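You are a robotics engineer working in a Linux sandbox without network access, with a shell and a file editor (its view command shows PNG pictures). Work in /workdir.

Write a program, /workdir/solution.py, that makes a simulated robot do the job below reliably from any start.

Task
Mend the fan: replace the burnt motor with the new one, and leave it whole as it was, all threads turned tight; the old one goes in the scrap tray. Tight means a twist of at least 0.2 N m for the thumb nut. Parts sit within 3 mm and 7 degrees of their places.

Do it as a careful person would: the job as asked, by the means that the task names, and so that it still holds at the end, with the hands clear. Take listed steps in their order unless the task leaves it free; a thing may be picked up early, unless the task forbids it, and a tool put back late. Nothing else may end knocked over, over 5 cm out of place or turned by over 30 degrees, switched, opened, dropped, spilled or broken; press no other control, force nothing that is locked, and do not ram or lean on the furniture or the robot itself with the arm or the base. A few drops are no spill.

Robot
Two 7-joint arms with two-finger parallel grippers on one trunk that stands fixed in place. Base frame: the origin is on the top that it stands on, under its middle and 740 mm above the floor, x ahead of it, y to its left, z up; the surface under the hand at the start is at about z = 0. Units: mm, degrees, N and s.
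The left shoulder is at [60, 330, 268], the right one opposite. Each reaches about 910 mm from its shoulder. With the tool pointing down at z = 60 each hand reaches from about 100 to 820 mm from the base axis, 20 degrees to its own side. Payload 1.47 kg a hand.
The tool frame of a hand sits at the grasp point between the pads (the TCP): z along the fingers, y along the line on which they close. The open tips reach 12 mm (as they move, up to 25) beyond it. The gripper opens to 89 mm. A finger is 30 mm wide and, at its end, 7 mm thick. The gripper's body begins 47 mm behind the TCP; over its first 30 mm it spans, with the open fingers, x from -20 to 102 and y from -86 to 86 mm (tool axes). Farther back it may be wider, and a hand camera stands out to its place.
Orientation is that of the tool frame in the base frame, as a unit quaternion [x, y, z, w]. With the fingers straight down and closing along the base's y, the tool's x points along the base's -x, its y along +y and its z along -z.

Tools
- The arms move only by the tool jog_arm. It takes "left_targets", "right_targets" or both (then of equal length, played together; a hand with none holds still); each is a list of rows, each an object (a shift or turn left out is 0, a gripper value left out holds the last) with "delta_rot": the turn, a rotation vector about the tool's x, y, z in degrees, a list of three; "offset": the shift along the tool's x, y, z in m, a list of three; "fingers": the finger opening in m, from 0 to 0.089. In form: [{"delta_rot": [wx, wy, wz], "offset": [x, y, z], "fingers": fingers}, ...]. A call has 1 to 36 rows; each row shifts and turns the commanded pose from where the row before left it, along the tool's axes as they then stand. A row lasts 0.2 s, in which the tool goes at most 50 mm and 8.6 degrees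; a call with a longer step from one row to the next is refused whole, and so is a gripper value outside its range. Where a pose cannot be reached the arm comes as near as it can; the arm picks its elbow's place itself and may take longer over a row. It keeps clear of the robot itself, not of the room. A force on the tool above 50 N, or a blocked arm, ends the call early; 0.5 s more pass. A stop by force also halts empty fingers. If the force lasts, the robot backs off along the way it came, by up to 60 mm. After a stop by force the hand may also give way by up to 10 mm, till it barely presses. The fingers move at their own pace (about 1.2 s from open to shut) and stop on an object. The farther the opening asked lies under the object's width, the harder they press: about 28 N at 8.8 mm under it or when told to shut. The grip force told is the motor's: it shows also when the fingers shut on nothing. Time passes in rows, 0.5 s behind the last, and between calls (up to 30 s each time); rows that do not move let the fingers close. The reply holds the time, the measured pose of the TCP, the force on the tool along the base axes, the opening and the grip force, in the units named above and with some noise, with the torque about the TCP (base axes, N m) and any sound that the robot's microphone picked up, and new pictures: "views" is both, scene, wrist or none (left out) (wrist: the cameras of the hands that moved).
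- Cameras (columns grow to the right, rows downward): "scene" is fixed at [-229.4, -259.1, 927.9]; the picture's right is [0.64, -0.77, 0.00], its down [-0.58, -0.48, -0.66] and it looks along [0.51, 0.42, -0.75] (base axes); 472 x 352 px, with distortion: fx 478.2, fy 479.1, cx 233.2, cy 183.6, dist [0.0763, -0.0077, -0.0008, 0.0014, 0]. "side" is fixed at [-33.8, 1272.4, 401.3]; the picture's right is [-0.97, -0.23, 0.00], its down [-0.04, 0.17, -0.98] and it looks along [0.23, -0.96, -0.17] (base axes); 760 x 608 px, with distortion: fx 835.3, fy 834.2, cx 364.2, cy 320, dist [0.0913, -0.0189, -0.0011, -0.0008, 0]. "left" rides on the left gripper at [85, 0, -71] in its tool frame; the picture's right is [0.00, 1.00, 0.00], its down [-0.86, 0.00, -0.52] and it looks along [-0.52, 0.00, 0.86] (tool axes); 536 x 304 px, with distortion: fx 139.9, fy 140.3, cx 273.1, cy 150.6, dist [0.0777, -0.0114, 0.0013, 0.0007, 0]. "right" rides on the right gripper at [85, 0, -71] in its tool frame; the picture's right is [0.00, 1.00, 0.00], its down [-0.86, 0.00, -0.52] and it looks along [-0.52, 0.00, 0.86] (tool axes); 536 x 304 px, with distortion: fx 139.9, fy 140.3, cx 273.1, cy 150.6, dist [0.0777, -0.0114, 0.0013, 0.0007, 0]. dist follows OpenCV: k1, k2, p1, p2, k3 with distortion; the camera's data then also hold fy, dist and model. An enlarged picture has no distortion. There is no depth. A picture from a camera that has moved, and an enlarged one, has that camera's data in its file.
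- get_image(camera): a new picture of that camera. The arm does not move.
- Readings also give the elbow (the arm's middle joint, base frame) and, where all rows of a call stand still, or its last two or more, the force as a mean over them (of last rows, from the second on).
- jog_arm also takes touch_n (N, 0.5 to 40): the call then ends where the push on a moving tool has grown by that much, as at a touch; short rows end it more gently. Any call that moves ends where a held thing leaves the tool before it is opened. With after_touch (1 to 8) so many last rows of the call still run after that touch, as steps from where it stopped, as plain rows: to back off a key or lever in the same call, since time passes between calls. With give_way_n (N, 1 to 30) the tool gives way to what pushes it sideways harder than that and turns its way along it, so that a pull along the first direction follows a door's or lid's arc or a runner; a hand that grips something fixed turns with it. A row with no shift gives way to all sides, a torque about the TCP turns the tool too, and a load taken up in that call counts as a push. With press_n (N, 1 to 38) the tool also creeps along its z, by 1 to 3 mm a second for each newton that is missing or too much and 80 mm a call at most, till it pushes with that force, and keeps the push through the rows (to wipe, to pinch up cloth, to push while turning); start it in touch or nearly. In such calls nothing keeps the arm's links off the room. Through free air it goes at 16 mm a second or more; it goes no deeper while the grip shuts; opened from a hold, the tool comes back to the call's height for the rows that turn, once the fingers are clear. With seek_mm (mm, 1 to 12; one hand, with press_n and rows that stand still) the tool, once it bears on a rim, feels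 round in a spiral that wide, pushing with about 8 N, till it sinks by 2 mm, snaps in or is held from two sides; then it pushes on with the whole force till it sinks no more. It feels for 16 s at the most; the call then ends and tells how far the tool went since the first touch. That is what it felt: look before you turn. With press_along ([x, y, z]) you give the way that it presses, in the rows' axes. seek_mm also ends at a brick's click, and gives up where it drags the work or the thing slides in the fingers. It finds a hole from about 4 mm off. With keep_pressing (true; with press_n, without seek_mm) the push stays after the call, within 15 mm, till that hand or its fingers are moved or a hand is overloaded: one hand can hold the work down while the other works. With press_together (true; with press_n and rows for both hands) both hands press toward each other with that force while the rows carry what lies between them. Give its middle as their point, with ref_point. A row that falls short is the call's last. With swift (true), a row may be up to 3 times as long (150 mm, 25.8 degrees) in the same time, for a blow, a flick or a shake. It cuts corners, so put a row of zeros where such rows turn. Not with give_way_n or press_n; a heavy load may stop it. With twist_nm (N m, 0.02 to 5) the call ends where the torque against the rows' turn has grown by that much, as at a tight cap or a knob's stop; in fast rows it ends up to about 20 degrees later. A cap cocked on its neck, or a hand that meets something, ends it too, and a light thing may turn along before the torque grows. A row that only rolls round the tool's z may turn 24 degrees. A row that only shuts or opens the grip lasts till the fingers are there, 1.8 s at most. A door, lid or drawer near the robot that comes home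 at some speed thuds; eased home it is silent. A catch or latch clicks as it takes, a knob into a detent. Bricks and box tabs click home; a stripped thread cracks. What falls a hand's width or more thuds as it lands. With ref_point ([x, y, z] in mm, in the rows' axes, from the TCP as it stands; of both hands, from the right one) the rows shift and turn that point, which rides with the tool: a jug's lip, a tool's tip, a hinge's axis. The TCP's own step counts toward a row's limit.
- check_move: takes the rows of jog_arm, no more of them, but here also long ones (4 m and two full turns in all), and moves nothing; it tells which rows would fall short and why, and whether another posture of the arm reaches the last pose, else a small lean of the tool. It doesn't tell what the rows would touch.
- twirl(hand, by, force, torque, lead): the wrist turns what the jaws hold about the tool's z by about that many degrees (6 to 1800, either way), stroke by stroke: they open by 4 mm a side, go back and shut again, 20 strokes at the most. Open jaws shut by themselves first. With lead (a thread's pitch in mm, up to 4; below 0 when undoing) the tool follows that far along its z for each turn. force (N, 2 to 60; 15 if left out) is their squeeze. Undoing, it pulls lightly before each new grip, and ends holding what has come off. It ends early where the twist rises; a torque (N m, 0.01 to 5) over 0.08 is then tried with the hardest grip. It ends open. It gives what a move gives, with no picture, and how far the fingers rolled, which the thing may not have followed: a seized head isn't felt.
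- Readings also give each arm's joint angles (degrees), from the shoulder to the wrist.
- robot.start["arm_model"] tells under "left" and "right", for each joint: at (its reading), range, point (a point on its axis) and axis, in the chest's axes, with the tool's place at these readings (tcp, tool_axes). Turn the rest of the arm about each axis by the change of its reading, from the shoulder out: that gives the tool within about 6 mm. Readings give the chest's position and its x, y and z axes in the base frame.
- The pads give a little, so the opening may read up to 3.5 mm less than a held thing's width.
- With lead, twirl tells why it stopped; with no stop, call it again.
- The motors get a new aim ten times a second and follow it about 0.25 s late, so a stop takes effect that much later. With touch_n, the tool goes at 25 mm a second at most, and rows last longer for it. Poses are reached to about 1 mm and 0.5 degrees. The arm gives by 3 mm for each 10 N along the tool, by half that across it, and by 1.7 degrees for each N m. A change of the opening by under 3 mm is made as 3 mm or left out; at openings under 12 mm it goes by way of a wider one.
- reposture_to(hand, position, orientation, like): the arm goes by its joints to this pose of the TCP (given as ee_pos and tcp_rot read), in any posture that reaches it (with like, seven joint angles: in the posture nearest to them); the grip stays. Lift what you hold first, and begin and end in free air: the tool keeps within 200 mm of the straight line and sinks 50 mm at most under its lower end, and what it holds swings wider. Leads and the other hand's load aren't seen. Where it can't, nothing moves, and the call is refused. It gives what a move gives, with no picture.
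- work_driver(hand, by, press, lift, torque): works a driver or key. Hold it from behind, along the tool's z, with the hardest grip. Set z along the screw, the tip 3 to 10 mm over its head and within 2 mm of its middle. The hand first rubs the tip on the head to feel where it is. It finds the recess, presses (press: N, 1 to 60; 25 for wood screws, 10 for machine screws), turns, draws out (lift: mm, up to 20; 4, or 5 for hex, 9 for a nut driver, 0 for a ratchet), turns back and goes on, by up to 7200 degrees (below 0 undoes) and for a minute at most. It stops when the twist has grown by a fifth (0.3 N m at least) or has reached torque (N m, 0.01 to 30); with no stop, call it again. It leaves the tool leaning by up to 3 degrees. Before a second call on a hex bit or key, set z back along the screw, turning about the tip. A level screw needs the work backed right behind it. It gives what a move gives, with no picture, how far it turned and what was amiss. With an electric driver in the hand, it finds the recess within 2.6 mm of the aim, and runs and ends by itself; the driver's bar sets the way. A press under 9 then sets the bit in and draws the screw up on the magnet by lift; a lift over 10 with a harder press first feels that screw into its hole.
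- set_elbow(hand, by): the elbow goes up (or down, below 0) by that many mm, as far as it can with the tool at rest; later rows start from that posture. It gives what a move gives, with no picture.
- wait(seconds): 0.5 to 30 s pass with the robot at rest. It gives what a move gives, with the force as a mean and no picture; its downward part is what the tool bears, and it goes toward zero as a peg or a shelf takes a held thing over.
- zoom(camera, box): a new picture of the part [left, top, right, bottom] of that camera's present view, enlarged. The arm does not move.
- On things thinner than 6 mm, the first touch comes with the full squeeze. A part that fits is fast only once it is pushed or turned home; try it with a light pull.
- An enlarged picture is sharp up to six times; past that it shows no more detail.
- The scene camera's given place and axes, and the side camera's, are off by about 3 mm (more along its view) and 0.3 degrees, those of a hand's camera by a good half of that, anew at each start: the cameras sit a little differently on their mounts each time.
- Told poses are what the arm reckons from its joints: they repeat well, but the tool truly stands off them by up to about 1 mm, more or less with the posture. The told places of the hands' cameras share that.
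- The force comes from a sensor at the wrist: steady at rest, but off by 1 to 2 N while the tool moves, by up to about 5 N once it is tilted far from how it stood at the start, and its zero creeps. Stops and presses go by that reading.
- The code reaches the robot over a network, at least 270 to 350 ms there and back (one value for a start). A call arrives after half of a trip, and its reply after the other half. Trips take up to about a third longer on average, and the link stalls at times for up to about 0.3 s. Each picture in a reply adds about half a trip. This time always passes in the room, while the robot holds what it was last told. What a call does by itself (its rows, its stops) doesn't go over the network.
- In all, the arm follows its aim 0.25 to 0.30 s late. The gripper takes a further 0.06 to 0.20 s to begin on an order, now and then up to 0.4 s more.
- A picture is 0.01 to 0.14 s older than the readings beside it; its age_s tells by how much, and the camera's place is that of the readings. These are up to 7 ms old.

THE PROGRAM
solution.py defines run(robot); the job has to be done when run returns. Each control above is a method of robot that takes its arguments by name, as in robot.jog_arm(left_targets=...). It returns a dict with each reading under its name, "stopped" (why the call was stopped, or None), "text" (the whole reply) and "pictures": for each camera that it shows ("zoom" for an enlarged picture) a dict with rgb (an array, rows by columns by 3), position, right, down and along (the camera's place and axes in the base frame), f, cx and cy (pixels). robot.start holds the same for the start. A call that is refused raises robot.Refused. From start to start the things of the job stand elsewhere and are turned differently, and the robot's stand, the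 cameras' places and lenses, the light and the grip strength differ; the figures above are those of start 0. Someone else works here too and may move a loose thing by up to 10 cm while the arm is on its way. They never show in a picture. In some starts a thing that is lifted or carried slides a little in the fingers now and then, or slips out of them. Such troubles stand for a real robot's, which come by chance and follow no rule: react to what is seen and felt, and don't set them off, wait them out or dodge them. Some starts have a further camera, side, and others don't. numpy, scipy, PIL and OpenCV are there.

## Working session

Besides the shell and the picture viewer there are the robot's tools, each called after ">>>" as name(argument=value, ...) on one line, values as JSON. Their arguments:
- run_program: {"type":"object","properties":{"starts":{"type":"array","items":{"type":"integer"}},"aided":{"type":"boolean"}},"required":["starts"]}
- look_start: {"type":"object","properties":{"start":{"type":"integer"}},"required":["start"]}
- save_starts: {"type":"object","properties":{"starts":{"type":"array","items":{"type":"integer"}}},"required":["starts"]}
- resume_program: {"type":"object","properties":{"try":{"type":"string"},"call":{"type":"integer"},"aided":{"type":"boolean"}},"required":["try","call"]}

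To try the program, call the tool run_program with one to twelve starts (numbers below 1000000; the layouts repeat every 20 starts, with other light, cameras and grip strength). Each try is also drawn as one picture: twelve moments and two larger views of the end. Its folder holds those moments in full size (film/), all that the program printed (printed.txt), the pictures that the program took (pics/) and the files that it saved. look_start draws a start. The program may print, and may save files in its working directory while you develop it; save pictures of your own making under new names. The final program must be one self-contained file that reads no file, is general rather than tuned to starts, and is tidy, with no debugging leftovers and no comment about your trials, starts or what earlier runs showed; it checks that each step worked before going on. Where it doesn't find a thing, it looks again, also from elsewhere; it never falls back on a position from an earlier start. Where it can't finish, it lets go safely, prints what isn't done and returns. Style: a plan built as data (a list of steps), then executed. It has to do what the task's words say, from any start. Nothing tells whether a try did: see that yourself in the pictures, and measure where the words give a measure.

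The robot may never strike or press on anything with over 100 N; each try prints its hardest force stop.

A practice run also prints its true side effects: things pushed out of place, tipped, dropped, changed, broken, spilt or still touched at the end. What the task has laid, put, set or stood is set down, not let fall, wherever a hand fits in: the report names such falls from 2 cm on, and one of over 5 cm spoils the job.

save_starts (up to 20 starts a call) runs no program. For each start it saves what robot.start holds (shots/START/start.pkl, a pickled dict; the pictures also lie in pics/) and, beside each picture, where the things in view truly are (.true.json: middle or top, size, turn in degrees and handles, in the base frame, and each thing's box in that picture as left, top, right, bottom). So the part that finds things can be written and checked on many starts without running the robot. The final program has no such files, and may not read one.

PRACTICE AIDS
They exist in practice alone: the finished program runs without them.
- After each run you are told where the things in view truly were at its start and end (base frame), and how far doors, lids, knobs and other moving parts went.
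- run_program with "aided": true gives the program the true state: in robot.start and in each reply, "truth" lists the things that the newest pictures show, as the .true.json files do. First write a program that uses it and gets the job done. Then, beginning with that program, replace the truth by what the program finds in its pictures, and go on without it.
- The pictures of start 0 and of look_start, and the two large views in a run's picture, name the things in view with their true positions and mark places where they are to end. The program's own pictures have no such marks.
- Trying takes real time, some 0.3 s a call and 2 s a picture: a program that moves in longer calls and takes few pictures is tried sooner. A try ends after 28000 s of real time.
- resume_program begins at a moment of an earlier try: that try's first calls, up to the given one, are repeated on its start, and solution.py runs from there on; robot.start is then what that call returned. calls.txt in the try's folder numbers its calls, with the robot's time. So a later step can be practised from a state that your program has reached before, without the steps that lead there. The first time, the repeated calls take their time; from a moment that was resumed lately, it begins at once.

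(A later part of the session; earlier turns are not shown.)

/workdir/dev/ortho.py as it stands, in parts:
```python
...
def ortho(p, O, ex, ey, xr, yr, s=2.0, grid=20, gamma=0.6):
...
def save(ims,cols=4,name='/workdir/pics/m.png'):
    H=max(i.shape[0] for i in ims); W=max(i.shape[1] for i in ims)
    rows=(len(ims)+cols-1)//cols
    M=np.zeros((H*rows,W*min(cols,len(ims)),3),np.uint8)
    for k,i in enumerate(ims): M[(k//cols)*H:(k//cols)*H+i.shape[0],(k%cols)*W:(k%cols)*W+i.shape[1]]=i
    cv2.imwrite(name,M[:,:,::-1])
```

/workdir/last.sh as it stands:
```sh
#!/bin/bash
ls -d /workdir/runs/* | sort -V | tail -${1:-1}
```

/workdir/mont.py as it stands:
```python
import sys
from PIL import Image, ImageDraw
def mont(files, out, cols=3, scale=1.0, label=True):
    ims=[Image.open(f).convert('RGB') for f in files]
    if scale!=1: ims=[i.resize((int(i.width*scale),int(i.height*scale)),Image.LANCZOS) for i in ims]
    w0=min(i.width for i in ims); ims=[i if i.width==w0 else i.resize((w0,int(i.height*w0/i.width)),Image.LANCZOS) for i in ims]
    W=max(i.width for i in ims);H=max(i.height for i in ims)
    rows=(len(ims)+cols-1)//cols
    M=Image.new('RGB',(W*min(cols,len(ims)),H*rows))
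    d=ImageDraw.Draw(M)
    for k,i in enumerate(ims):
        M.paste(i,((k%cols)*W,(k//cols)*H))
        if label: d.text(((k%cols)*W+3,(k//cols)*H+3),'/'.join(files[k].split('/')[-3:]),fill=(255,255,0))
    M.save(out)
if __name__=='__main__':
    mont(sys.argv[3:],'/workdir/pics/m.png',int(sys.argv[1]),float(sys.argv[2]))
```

```bash
cd /workdir; D=$(./last.sh); echo $D; cut -c1-420 $D/printed.txt | sed 's/j=\[.*el=\[[^]]*\]//' ; python3 mont.py 3 0.7 $D/p*.png
```

```text
/workdir/runs/017_start16
[1] go [181.63  59.06 232.47] None None {} t=958.9 right pos=[180.9  59.1 232. ] yaw=-92.6 tilt=0.2 F=[-0.3  0.1 -0.2] T=[-0.02 -0.04  0.01] w=37.9 gf=0.1  
[2] travel [ 330 -200  280] 180 0.0 like [ 26. -35.   0. 140.  -0.  76.  26.] t=960.9 right pos=[ 330.  -201.1  280.1] yaw=-180.0 tilt=-0.1 F=[-0.1  0.2  0. ] T=[-0.03  0.   -0.01] w=37.9 gf=0.1  
[3] travel [352. 638. 230.] 180 0.0 like [-47.  -8.   0. 126.  -0.  63. -47.] t=963.1 left pos=[352.3 638.5 230. ] yaw=-179.9 tilt=-0.1 F=[-0.3  0.4  0.1] T=[-0.02 -0.05 -0.01] w=31.6 gf=0.1  
[4] grip 32 t=964.6 left pos=[352.2 638.3 230.1] yaw=-180.0 tilt=-0.1 F=[-0.2  0.6  0.1] T=[-0.05 -0.03 -0.01] w=31.6 gf=0.1  
   truth fan wheel [352.0, 638.0, 16.0] -89.0 0 [0.0, 31.0]
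[6] go [352. 638.  46.] None None {} t=967.0 left pos=[352.2 638.1  46.2] yaw=-179.9 tilt=-0.2 F=[0.1 0.5 0.1] T=[-0.04  0.02 -0.01] w=31.6 gf=0.1  
[7] grip 0 t=969.0 left pos=[352.  638.   45.7] yaw=-179.9 tilt=-0.2 F=[-0.2  0.2  0. ] T=[-0.01 -0.03 -0.01] w=18.0 gf=27.8  
[8] go [352. 638. 246.] None None {} t=971.7 left pos=[352.  638.1 246.4] yaw=-180.0 tilt=-0.2 F=[0.1 0.2 0. ] T=[-0.01  0.01 -0.01] w=18.0 gf=27.9  
   truth fan wheel [352.0, 637.0, 216.0] -89.0 0 [200.0, 231.0]
[10] travel [180.  113.4 240. ] 180 0.0 like [ 61. -47.   0. 153.  -0.  74.  61.] t=975.3 left pos=[180.2 113.6 240.2] yaw=-179.9 tilt=-0.1 F=[0.  0.4 0.1] T=[-0.02  0.   -0.01] w=18.0 gf=28.0  
[11] go [180.  113.4 145. ] None None {} t=976.9 left pos=[180.9 113.6 145.8] yaw=-179.9 tilt=-0.1 F=[ 0.   0.7 -0.1] T=[-0.08  0.01 -0.02] w=18.0 gf=28.5  
[12] go [180.  113.4 110. ] None None {'touch_n': 3} t=979.4 left pos=[181.2 112.9 115.7] yaw=-179.9 tilt=-0.1 F=[-0.2  0.7  0.5] T=[-0.02 -0.03 -0.02] w=18.0 gf=27.7  stopped in row 1 (left hand): the force on the tool changed by as much as was asked; the commanded pose now li
   truth fan wheel [181.0, 113.0, 86.0] -89.0 0 [70.0, 101.0]
[15] go [181.23 112.8  115.55] None None {'press_n': 12} t=983.1 left pos=[181.5 111.9 115.6] yaw=-179.9 tilt=0.1 F=[-0.4  2.2 10. ] T=[ 0.    0.04 -0.02] w=18.0 gf=27.6  
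   truth fan wheel [181.0, 111.0, 86.0] -89.0 0 [70.0, 102.0]
[18] go [181.56 111.56 112.6 ] None None {'press_n': 30} t=986.9 left pos=[181.9 109.8 113.3] yaw=-180.0 tilt=0.1 F=[-4.8  8.4 29.6] T=[ 0.23  0.17 -0.03] w=18.0 gf=27.9  
   truth fan wheel [181.0, 109.0, 86.0] -88.0 1 [69.0, 102.0]
   truth fan frame [180.0, 113.0, 53.0] -88.0 0 [0.0, 106.0]
[21] grip 32 t=990.6 left pos=[181.4 110.4 113.4] yaw=-180.0 tilt=0.1 F=[0.3 0.6 0. ] T=[-0.07  0.05 -0.02] w=31.6 gf=0.0  
[22] go [181.35 110.31 253.4 ] None None {} t=992.5 left pos=[181.3 113.4 240.2] yaw=-180.0 tilt=0.1 F=[0.1 0.3 0.3] T=[-0.02  0.02 -0.01] w=31.6 gf=0.1  
   truth fan wheel [181.0, 111.0, 86.0] -85.0 0 [70.0, 101.0]
   truth fan frame [180.0, 113.0, 53.0] -88.0 0 [0.0, 106.0]
[24] travel [352. 480. 230.] 181 0.0 like [-27. -28.   0. 143.  -0.  65. -26.] t=995.7 left pos=[352.9 480.8 230.3] yaw=-179.0 tilt=0.2 F=[-0.3  0.6  0.2] T=[-0.06 -0.04 -0.01] w=31.6 gf=0.2  
[25] grip 45 t=998.4 left pos=[351.9 479.9 229.6] yaw=-179.1 tilt=0.1 F=[-0.1  0.3  0.1] T=[-0.02 -0.02 -0.02] w=44.9 gf=0.2  
   truth fan guard [352.0, 480.0, 14.0] -89.0 0 [0.0, 27.0]
[27] go [352. 480.  39.] None None {} t=1000.7 left pos=[351.4 480.1  39.2] yaw=-179.0 tilt=0.0 F=[0.  0.5 0.2] T=[-0.06  0.01 -0.02] w=44.9 gf=0.0  
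[28] grip 0 t=1002.8 left pos=[351.3 480.   39.3] yaw=-179.0 tilt=0.1 F=[-0.1  0.5  0.2] T=[-0.11  0.01 -0.02] w=31.9 gf=28.2  
[29] go [352. 480. 249.] None None {} t=1004.8 left pos=[351.6 479.7 248.9] yaw=-179.1 tilt=0.1 F=[-0.2  0.4 -0.5] T=[-0.03 -0.02 -0.02] w=31.9 gf=27.9  
   truth fan guard [352.0, 480.0, 223.0] -89.0 0 [210.0, 237.0]
[31] travel [180.  113.4 250. ] 182.0 0.0 like [ 61. -47.   0. 151.  -0.  76.  63.] t=1008.0 left pos=[179.9 113.7 250.1] yaw=-177.9 tilt=-0.1 F=[-0.2  0.5 -0.1] T=[-0.04 -0.02 -0.01] w=31.9 gf=28.6  
[32] go [180.  113.4 155. ] None None {} t=1009.5 left pos=[180.  113.7 155.2] yaw=-177.8 tilt=-0.1 F=[-0.2  0.6 -0.1] T=[-0.06 -0.01 -0.01] w=31.9 gf=27.5  
[33] go [180.  113.4 130. ] None None {'touch_n': 3} t=1011.3 left pos=[180.6 112.6 142.3] yaw=-177.9 tilt=-0.1 F=[-0.5  0.2 -0.6] T=[-0.12  0.05 -0.02] w=31.9 gf=27.4  stopped in row 1 (left hand): the force on the tool changed by as much as was asked; the commanded pose now li
   truth fan guard [181.0, 113.0, 117.0] -88.0 0 [103.0, 131.0]
[36] go [180.68 112.57 142.48] None None {'press_n': 12} t=1015.0 left pos=[180.5 111.9 138.5] yaw=-178.1 tilt=-0.1 F=[-3.8  3.5 11.6] T=[ 0.04  0.05 -0.02] w=31.9 gf=28.3  
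   truth fan guard [181.0, 113.0, 113.0] -88.0 0 [99.0, 126.0]
[39] go [181.07 111.37 135.02] None None {'press_n': 38} t=1019.4 left pos=[180.6 111.8 136.7] yaw=-177.9 tilt=-0.1 F=[-10.5  13.6  37.6] T=[0.29 0.15 0.01] w=31.9 gf=27.8  
      heard: snap
   truth fan guard [181.0, 113.0, 112.0] -88.0 0 [98.0, 125.0]
   truth fan frame [181.0, 113.0, 53.0] -88.0 0 [0.0, 106.0]
[42] grip 45 t=1023.2 left pos=[180.5 112.1 136.7] yaw=-178.1 tilt=-0.1 F=[0.  0.8 0.6] T=[-0.1   0.01 -0.01] w=44.9 gf=0.0  
[43] go [180.5  111.98 276.52] None None {} t=1024.9 left pos=[179.9 113.5 261.1] yaw=-178.1 tilt=0.1 F=[0.1 0.4 0.4] T=[-0.05  0.01 -0.01] w=44.9 gf=0.0  
   truth fan wheel [182.0, 111.0, 86.0] -86.0 0 [70.0, 101.0]
   truth fan guard [181.0, 113.0, 112.0] -88.0 0 [98.0, 125.0]
   truth fan frame [181.0, 113.0, 53.0] -88.0 0 [0.0, 106.0]
```

View /workdir/pics/m.png

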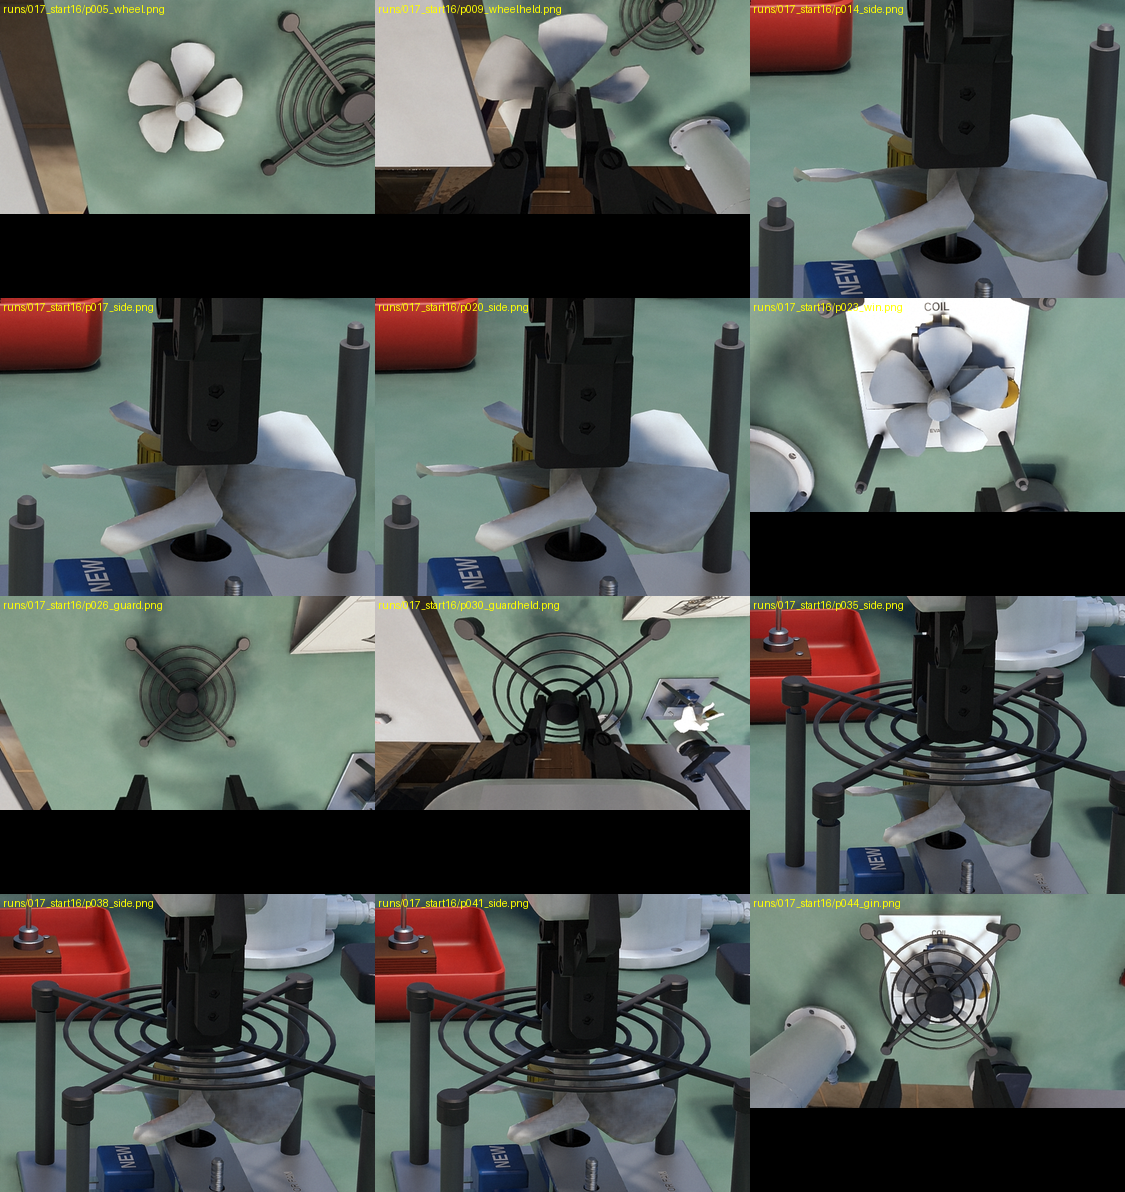

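```bash
cd /workdir; ls runs/*/p*.pkl | sed 's/runs\///' | tr '\n' ' '; python3 -c "
import pickle
p=pickle.load(open('runs/015_start16/p004_new.pkl','rb'))
print({k:(v if k not in ('rgb','truth') else None) for k,v in p.items()}, p['rgb'].shape); print(p['truth'])
s=pickle.load(open('shots/3/start.pkl','rb'))
print(s.keys()); print({k:(v if k!='rgb' else v.shape) for k,v in s['pictures']['left'].items()}); print(s['text'])
"
```

```text
003_start19/p026_shut.pkl 003_start19/p027_shut.pkl 003_start19/p031_fan0.pkl 003_start19/p032_fanz0.pkl 003_start19/p034_fan-45.pkl 003_start19/p035_fanz-45.pkl 003_start19/p037_fan-90.pkl 003_start19/p038_fanz-90.pkl 003_start19/p040_fan-135.pkl 003_start19/p041_fanz-135.pkl 003_start19/p043_fan-180.pkl 003_start19/p044_fanz-180.pkl 003_start19/p047_side.pkl 004_start16/p019_guardpre.pkl 004_start16/p021_guardheld.pkl 004_start16/p029_guardup.pkl 004_start16/p030_side.pkl 005_start16/p010_scene.pkl 005_start16/p020_guardup.pkl 005_start16/p021_side.pkl 006_start0/p003_front89.pkl 006_start0/p005_front30.pkl 006_start0/p007_front0.pkl 006_start0/p009_sideview.pkl 007_start16/p011_scene.pkl 007_start16/p021_guardup.pkl 007_start16/p022_side.pkl 008_start16/p016_guardup.pkl 008_start16/p017_side.pkl 009_start16/p013_guard_top.pkl 009_start16/p015_guard_45.pkl 009_start16/p018_wheel_top.pkl 009_start16/p020_wheel_side.pkl 009_start16/p022_wheel_60.pkl 009_start16/p024_side.pkl 010_start16/p027_wheelheld.pkl 010_start16/p039_wheel.pkl 010_start16/p042_top.pkl 010_start16/p044_side.pkl 011_start16/p001_scene.pkl 011_start16/p002_side.pkl 012_start16/p004_nutpre.pkl 012_start16/p008_nutoff.pkl 012_start16/p010_nutheld.pkl 012_start16/p019_nutpre.pkl 012_start16/p023_nutoff.pkl 012_start16/p025_nutheld.pkl 012_start16/p032_nuts.pkl 012_start16/p034_side.pkl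 012_start16/p036_side.pkl 013_start16/p012_bridgeheld.pkl 013_start16/p020_bridge.pkl 013_start16/p022_bridge.pkl 013_start16/p025_top.pkl 013_start16/p027_side.pkl 014_start16/p011_grommetheld.pkl 014_start16/p019_grommet.pkl 014_start16/p023_burnt.pkl 014_start16/p034_motorheld.pkl 014_start16/p036_side.pkl 014_start16/p043_tray.pkl 014_start16/p046_seat.pkl 014_start16/p048_side.pkl 014_start16/p050_sidenew.pkl 015_start16/p004_new.pkl 015_start16/p009_newheld.pkl 015_start16/p013_side.pkl 015_start16/p016_side.pkl 015_start16/p019_newin.pkl 015_start16/p025_grommetheld.pkl 015_start16/p030_side.pkl 015_start16/p033_gin.pkl 015_start16/p036_bridge.pkl 015_start16/p040_bridgeheld.pkl 015_start16/p045_side.pkl 015_start16/p048_bin.pkl 016_start16/p006_nutheld.pkl 016_start16/p011_side.pkl 016_start16/p014_side.pkl 016_start16/p017_side.pkl 016_start16/p020_side.pkl 017_start16/p005_wheel.pkl 017_start16/p009_wheelheld.pkl 017_start16/p014_side.pkl 017_start16/p017_side.pkl 017_start16/p020_side.pkl 017_start16/p023_win.pkl 017_start16/p026_guard.pkl 017_start16/p030_guardheld.pkl 017_start16/p035_side.pkl 017_start16/p038_side.pkl 017_start16/p041_side.pkl 017_start16/p044_gin.pkl {'position': array([349.4, 204.2, 299.6]), 'right': array([-0.7654, -0.6437,  0.0024]), 'down': array([-0.549 ,  0.6547,  0.5196]), 'along': array([-0.3361,  0.3964, -0.8544]), 'f': 568.9, 'cx': 268.5, 'cy': 290.9, 'age_s': 0.016, 'rgb': None, 'name': 'new', 'truth': None, 'n': 4, 'tcp': array([295. , 269.1, 229.8]), 'R': array([[ 0.64205131, -0.7666531 , -0.00362484],
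       [-0.7666531 , -0.64205932,  0.00169239],
       [-0.00362484,  0.00169239, -0.999992  ]]), 'width': 57.6, 'side': 'right'} (306, 536, 3)
[{'name': 'new motor', 'centre': [295.0, 269.0, 41.0], 'size': [46.0, 71.0, 82.0], 'yaw': -140.0, 'tilt': 0, 'foot_top_z': [0.0, 82.0]}, {'name': 'grommet', 'centre': [229.0, -120.0, 7.0], 'size': [25.0, 24.0, 15.0], 'yaw': -90.0, 'tilt': 0, 'foot_top_z': [0.0, 15.0]}, {'name': 'motor bridge', 'centre': [370.0, -110.0, 6.0], 'size': [132.0, 34.0, 12.0], 'yaw': -90.0, 'tilt': 0, 'foot_top_z': [0.0, 12.0]}, {'name': 'fan wheel', 'centre': [352.0, 638.0, 16.0], 'size': [108.0, 108.0, 31.0], 'yaw': -89.0, 'tilt': 0, 'foot_top_z': [0.0, 31.0]}, {'name': 'thumb nut', 'centre': [310.0, -60.0, 9.0], 'size': [25.0, 24.0, 17.0], 'yaw': 91.0, 'tilt': 0, 'foot_top_z': [0.0, 17.0]}, {'name': 'thumb nut', 'centre': [250.0, -60.0, 9.0], 'size': [25.0, 24.0, 17.0], 'yaw': -89.0, 'tilt': 0, 'foot_top_z': [0.0, 17.0]}, {'name': 'fan guard', 'centre': [352.0, 480.0, 14.0], 'size': [155.0, 155.0, 27.0], 'yaw': -89.0, 'tilt': 0, 'foot_top_z': [0.0, 27.0]}, {'name': 'burnt motor', 'centre': [255.0, -250.0, 45.0], 'size': [46.0, 71.0, 82.0], 'yaw': -90.0, 'tilt': 0, 'foot_top_z': [4.0, 86.0]}, {'name': 'scrap', 'top': [240.0, -250.0, 4.0], 'size': [144.0, 124.0], 'yaw': -90.0}, {'name': 'leaflet', 'centre': [518.0, 142.0, 133.0], 'size': [420.0, 193.0, 265.0], 'yaw': -87.0, 'tilt': 0, 'foot_top_z': [0.0, 265.0]}, {'name': 'fan frame', 'centre': [180.0, 113.0, 53.0], 'size': [170.0, 170.0, 106.0], 'yaw': -88.0, 'tilt': 0, 'foot_top_z': [0.0, 106.0]}]
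dict_keys(['stopped', 'text', 'time_s', 'left_ee_pos', 'left_tcp_rot', 'left_contact_force', 'left_ft_torque', 'left_grip_width', 'left_gripper_force', 'left_joint angles', 'left_elbow', 'right_ee_pos', 'right_tcp_rot', 'right_contact_force', 'right_ft_torque', 'right_grip_width', 'right_gripper_force', 'right_joint angles', 'right_elbow', 'chest position', 'chest axes', 'pictures', 'arm_model'])
{'position': array([232.3,  42.3, 451.3]), 'right': array([ 1.8e-03,  1.0e+00, -2.0e-04]), 'down': array([ 0.8562, -0.0015,  0.5166]), 'along': array([ 0.5166, -0.0011, -0.8562]), 'f': 139.9, 'cx': 273.1, 'cy': 150.6, 'fy': 140.3, 'dist': array([ 0.0777, -0.0114,  0.0013,  0.0007,  0.    ]), 'model': 'radial', 'age_s': 0.043, 'rgb': (304, 536, 3)}
time_s: 0.0
left_ee_pos: [317.6, 42.2, 381.4]
left_tcp_rot: [0.001, 1.0, 0.0, 0.0]
left_contact_force: [0.1, 0.1, 0.0]
left_ft_torque: [-0.02, 0.02, 0.0]
left_grip_width: 88.9
left_gripper_force: 0.1
left_joint angles: [40.2, -17.0, 6.5, 109.0, 1.9, 87.9, -133.7]
left_elbow: [28.9, 348.9, 563.2]
right_ee_pos: [315.9, -232.3, 371.2]
right_tcp_rot: [0.001, 1.0, 0.0, 0.001]
right_contact_force: [0.1, 0.0, 0.1]
right_ft_torque: [0.0, 0.01, 0.0]
right_grip_width: 88.9
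right_gripper_force: 0.0
right_joint angles: [61.3, -44.5, -24.0, 126.1, -16.7, 95.5, -137.9]
right_elbow: [-4.1, -490.0, 511.0]
chest position: [0.1, 0.1, 268.0]
chest axes: [[1.0, -0.0004, 0.0], [0.0004, 1.0, 0.0], [0.0, 0.0, 1.0]]
```

```bash
cd /workdir; cat > dev/t1.py <<'EOF'
import sys; sys.path.insert(0,'/workdir/dev')
from ortho import *
def L(n): return pickle.load(open('/workdir/runs/'+n+'.pkl','rb'))
def side(p, O, xr, zr, s=8, grid=5):
    d = np.array(O)-p['position']; d[2]=0; d/=np.linalg.norm(d)
    ex = np.array([d[1],-d[0],0])
    return ortho(p,O,ex,[0,0,-1],xr,(-zr[1],-zr[0]),s,grid,0.7)
ims=[]
a=np.radians(-50); c,s_=np.cos(a),np.sin(a)
S=np.array([295,269,0])-14*np.array([c,s_,0])
ims.append(side(L('014_start16/p050_sidenew'),S,(-45,35),(-5,90),7))
ims.append(ortho(L('015_start16/p004_new'),S+[0,0,27],[c,s_,0],[s_,-c,0],(-30,55),(-35,35),7,5,0.8))
ims.append(ortho(L('015_start16/p004_new'),S+[0,0,38],[c,s_,0],[s_,-c,0],(-30,55),(-35,35),7,5,0.8))
ims.append(side(L('015_start16/p016_side'),[180.4,136.4,0],(-60,35),(0,70),6))
save(ims,2)
EOF
python3 dev/t1.py
```

```text
(no output)
```

View /workdir/pics/m.png

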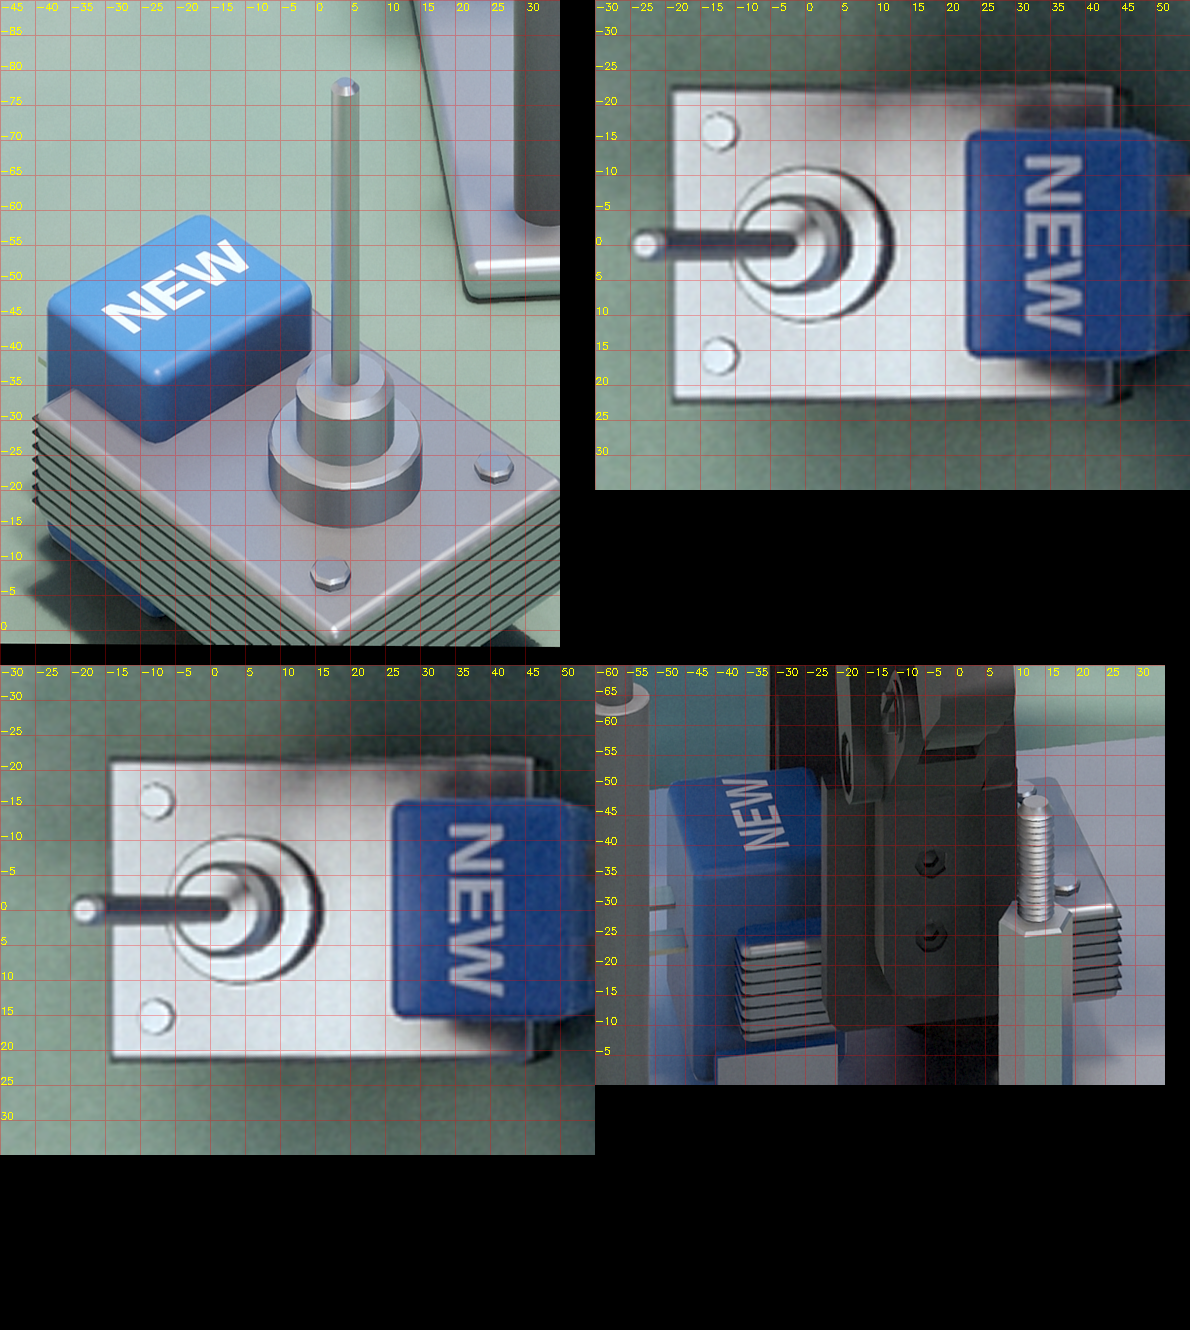

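```bash
cd /workdir; cat > dev/t2.py <<'EOF'
import sys; sys.path.insert(0,'/workdir/dev')
from ortho import *
def L(n): return pickle.load(open('/workdir/runs/'+n+'.pkl','rb'))
def side(p, O, xr, zr, s=8, grid=5):
    d = np.array(O)-p['position']; d[2]=0; d/=np.linalg.norm(d)
    ex = np.array([d[1],-d[0],0])
    return ortho(p,O,ex,[0,0,-1],xr,(-zr[1],-zr[0]),s,grid,0.7)
def tr(p,n):
    return [t for t in p['truth'] if t['name']==n]
if __name__=='__main__':
  ims=[]
  for n,z in (('010_start16/p039_wheel',9),('009_start16/p018_wheel_top',79),('017_start16/p005_wheel',9)):
    p=L(n); t=tr(p,'fan wheel')[0]; print(t,p['position'])
    ims.append(ortho(p,t['centre'][:2]+[z],[1,0,0],[0,-1,0],(-60,60),(-60,60),5,10,1))
  p=L('009_start16/p020_wheel_side'); t=tr(p,'fan wheel')[0]; print(p['position'])
  ims.append(side(p,t['centre'][:2]+[0],(-60,60),(30,130),5,10))
  save(ims,2)
EOF
python3 dev/t2.py
```

```text
{'name': 'fan wheel', 'centre': [352.0, 638.0, 16.0], 'size': [108.0, 108.0, 31.0], 'yaw': -89.0, 'tilt': 0, 'foot_top_z': [0.0, 31.0]} [381.4 639.7 176.4]
{'name': 'fan wheel', 'centre': [181.0, 111.0, 86.0], 'size': [108.0, 108.0, 31.0], 'yaw': -89.0, 'tilt': 0, 'foot_top_z': [70.0, 101.0]} [187.2 110.1 242.6]
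{'name': 'fan wheel', 'centre': [352.0, 638.0, 16.0], 'size': [108.0, 108.0, 31.0], 'yaw': -89.0, 'tilt': 0, 'foot_top_z': [0.0, 31.0]} [437.9 638.  299.6]
[178.2 -34.1 197.1]
```

View /workdir/pics/m.png

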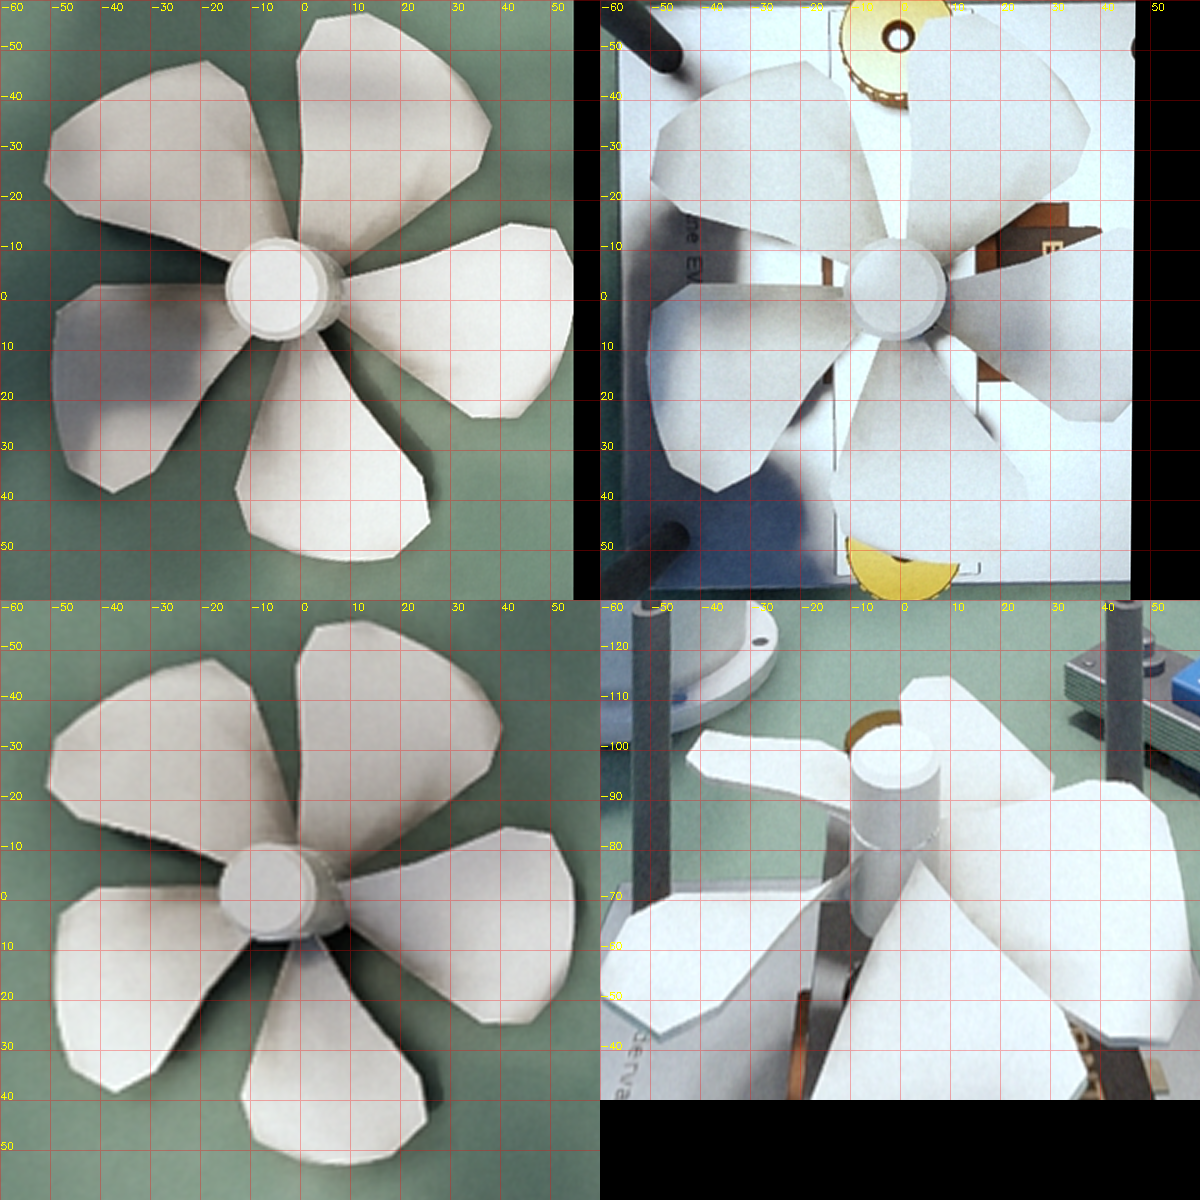

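```bash
cd /workdir; cat > dev/t3.py <<'EOF'
from t2 import *
ims=[]
p=L('009_start16/p013_guard_top'); t=tr(p,'fan guard')[0]; print(t,p['position'])
ims.append(ortho(p,t['centre'][:2]+[10],[1,0,0],[0,-1,0],(-30,85),(-30,85),5,10,0.8))
p=L('017_start16/p041_side'); ims.append(side(p,[181-70+2.4,113+70-2.4,0],(-50,20),(70,140),8,5))
p=L('012_start16/p032_nuts'); t=tr(p,'thumb nut'); print(t,p['position'])
ims.append(side(p,[250,-60,0],(-25,25),(-20,35),10,5))
p=L('013_start16/p020_bridge'); print(p['position'])
ims.append(ortho(p,[370,-110,12],[0,1,0],[1,0,0],(-72,72),(-25,25),4,10,0.8))
p=L('013_start16/p022_bridge'); print(p['position'])
ims.append(ortho(p,[370-17,-110,0],[0,1,0],[0,0,-1],(-72,72),(-45,15),4,10,0.8))
p=L('013_start16/p027_side'); ims.append(side(p,[180,113,0],(-35,35),(10,80),8,5))
save(ims,2)
EOF
cd dev; python3 t3.py
```

```text
{'name': 'fan guard', 'centre': [352.0, 480.0, 14.0], 'size': [155.0, 155.0, 27.0], 'yaw': -89.0, 'tilt': 0, 'foot_top_z': [0.0, 27.0]} [401.7 478.9 200.6]
[{'name': 'thumb nut', 'centre': [310.0, -60.0, 9.0], 'size': [25.0, 24.0, 17.0], 'yaw': 91.0, 'tilt': 0, 'foot_top_z': [0.0, 17.0]}, {'name': 'thumb nut', 'centre': [250.0, -60.0, 9.0], 'size': [25.0, 24.0, 17.0], 'yaw': -89.0, 'tilt': 0, 'foot_top_z': [0.0, 17.0]}] [385.8 -60.  116. ]
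[ 408.2 -109.6  225.9]
[ 497. -237.  135.]
```

View /workdir/pics/m.png

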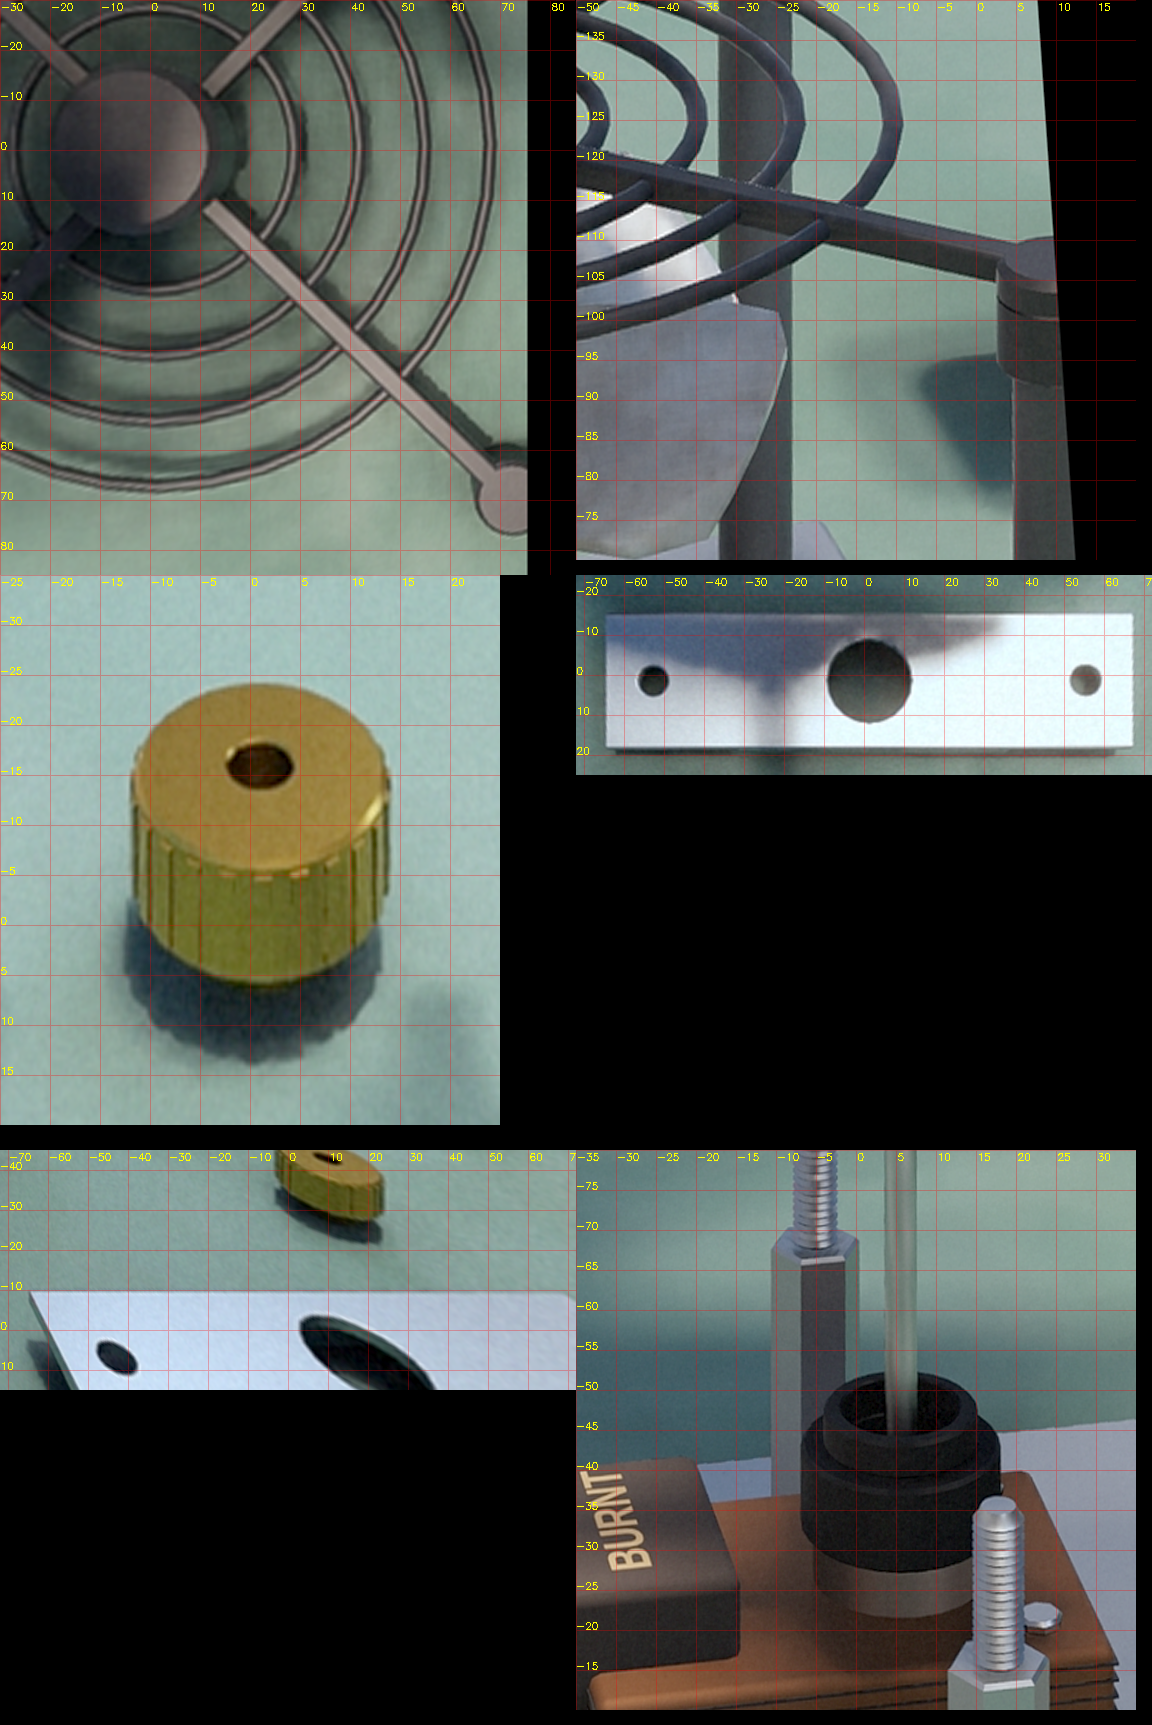

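```bash
cd /workdir; cat > dev/t4.py <<'EOF'
from t2 import *
import glob
ims=[]
def green(rgb):
    l=np.log(cv2.GaussianBlur(rgb.astype(np.float32),(0,0),0.8)+8)
    return 2*l[...,1]-l[...,0]-l[...,2], l[...,1]-l[...,0]
for s in range(0,20,2):
    p=pickle.load(open(f'/workdir/shots/{s}/start.pkl','rb'))['pictures']['left' if s%4 else 'right']
    g,a=green(p['rgb'])
    ims.append(p['rgb']); ims.append(cv2.applyColorMap(np.clip((g+.1)/.7*255,0,255).astype(np.uint8),cv2.COLORMAP_JET)[:,:,::-1])
ims=[cv2.resize(i,None,fx=.7,fy=.7,interpolation=cv2.INTER_AREA) for i in ims]
save(ims,4)
EOF
cd dev; python3 t4.py
```

```text
(no output)
```

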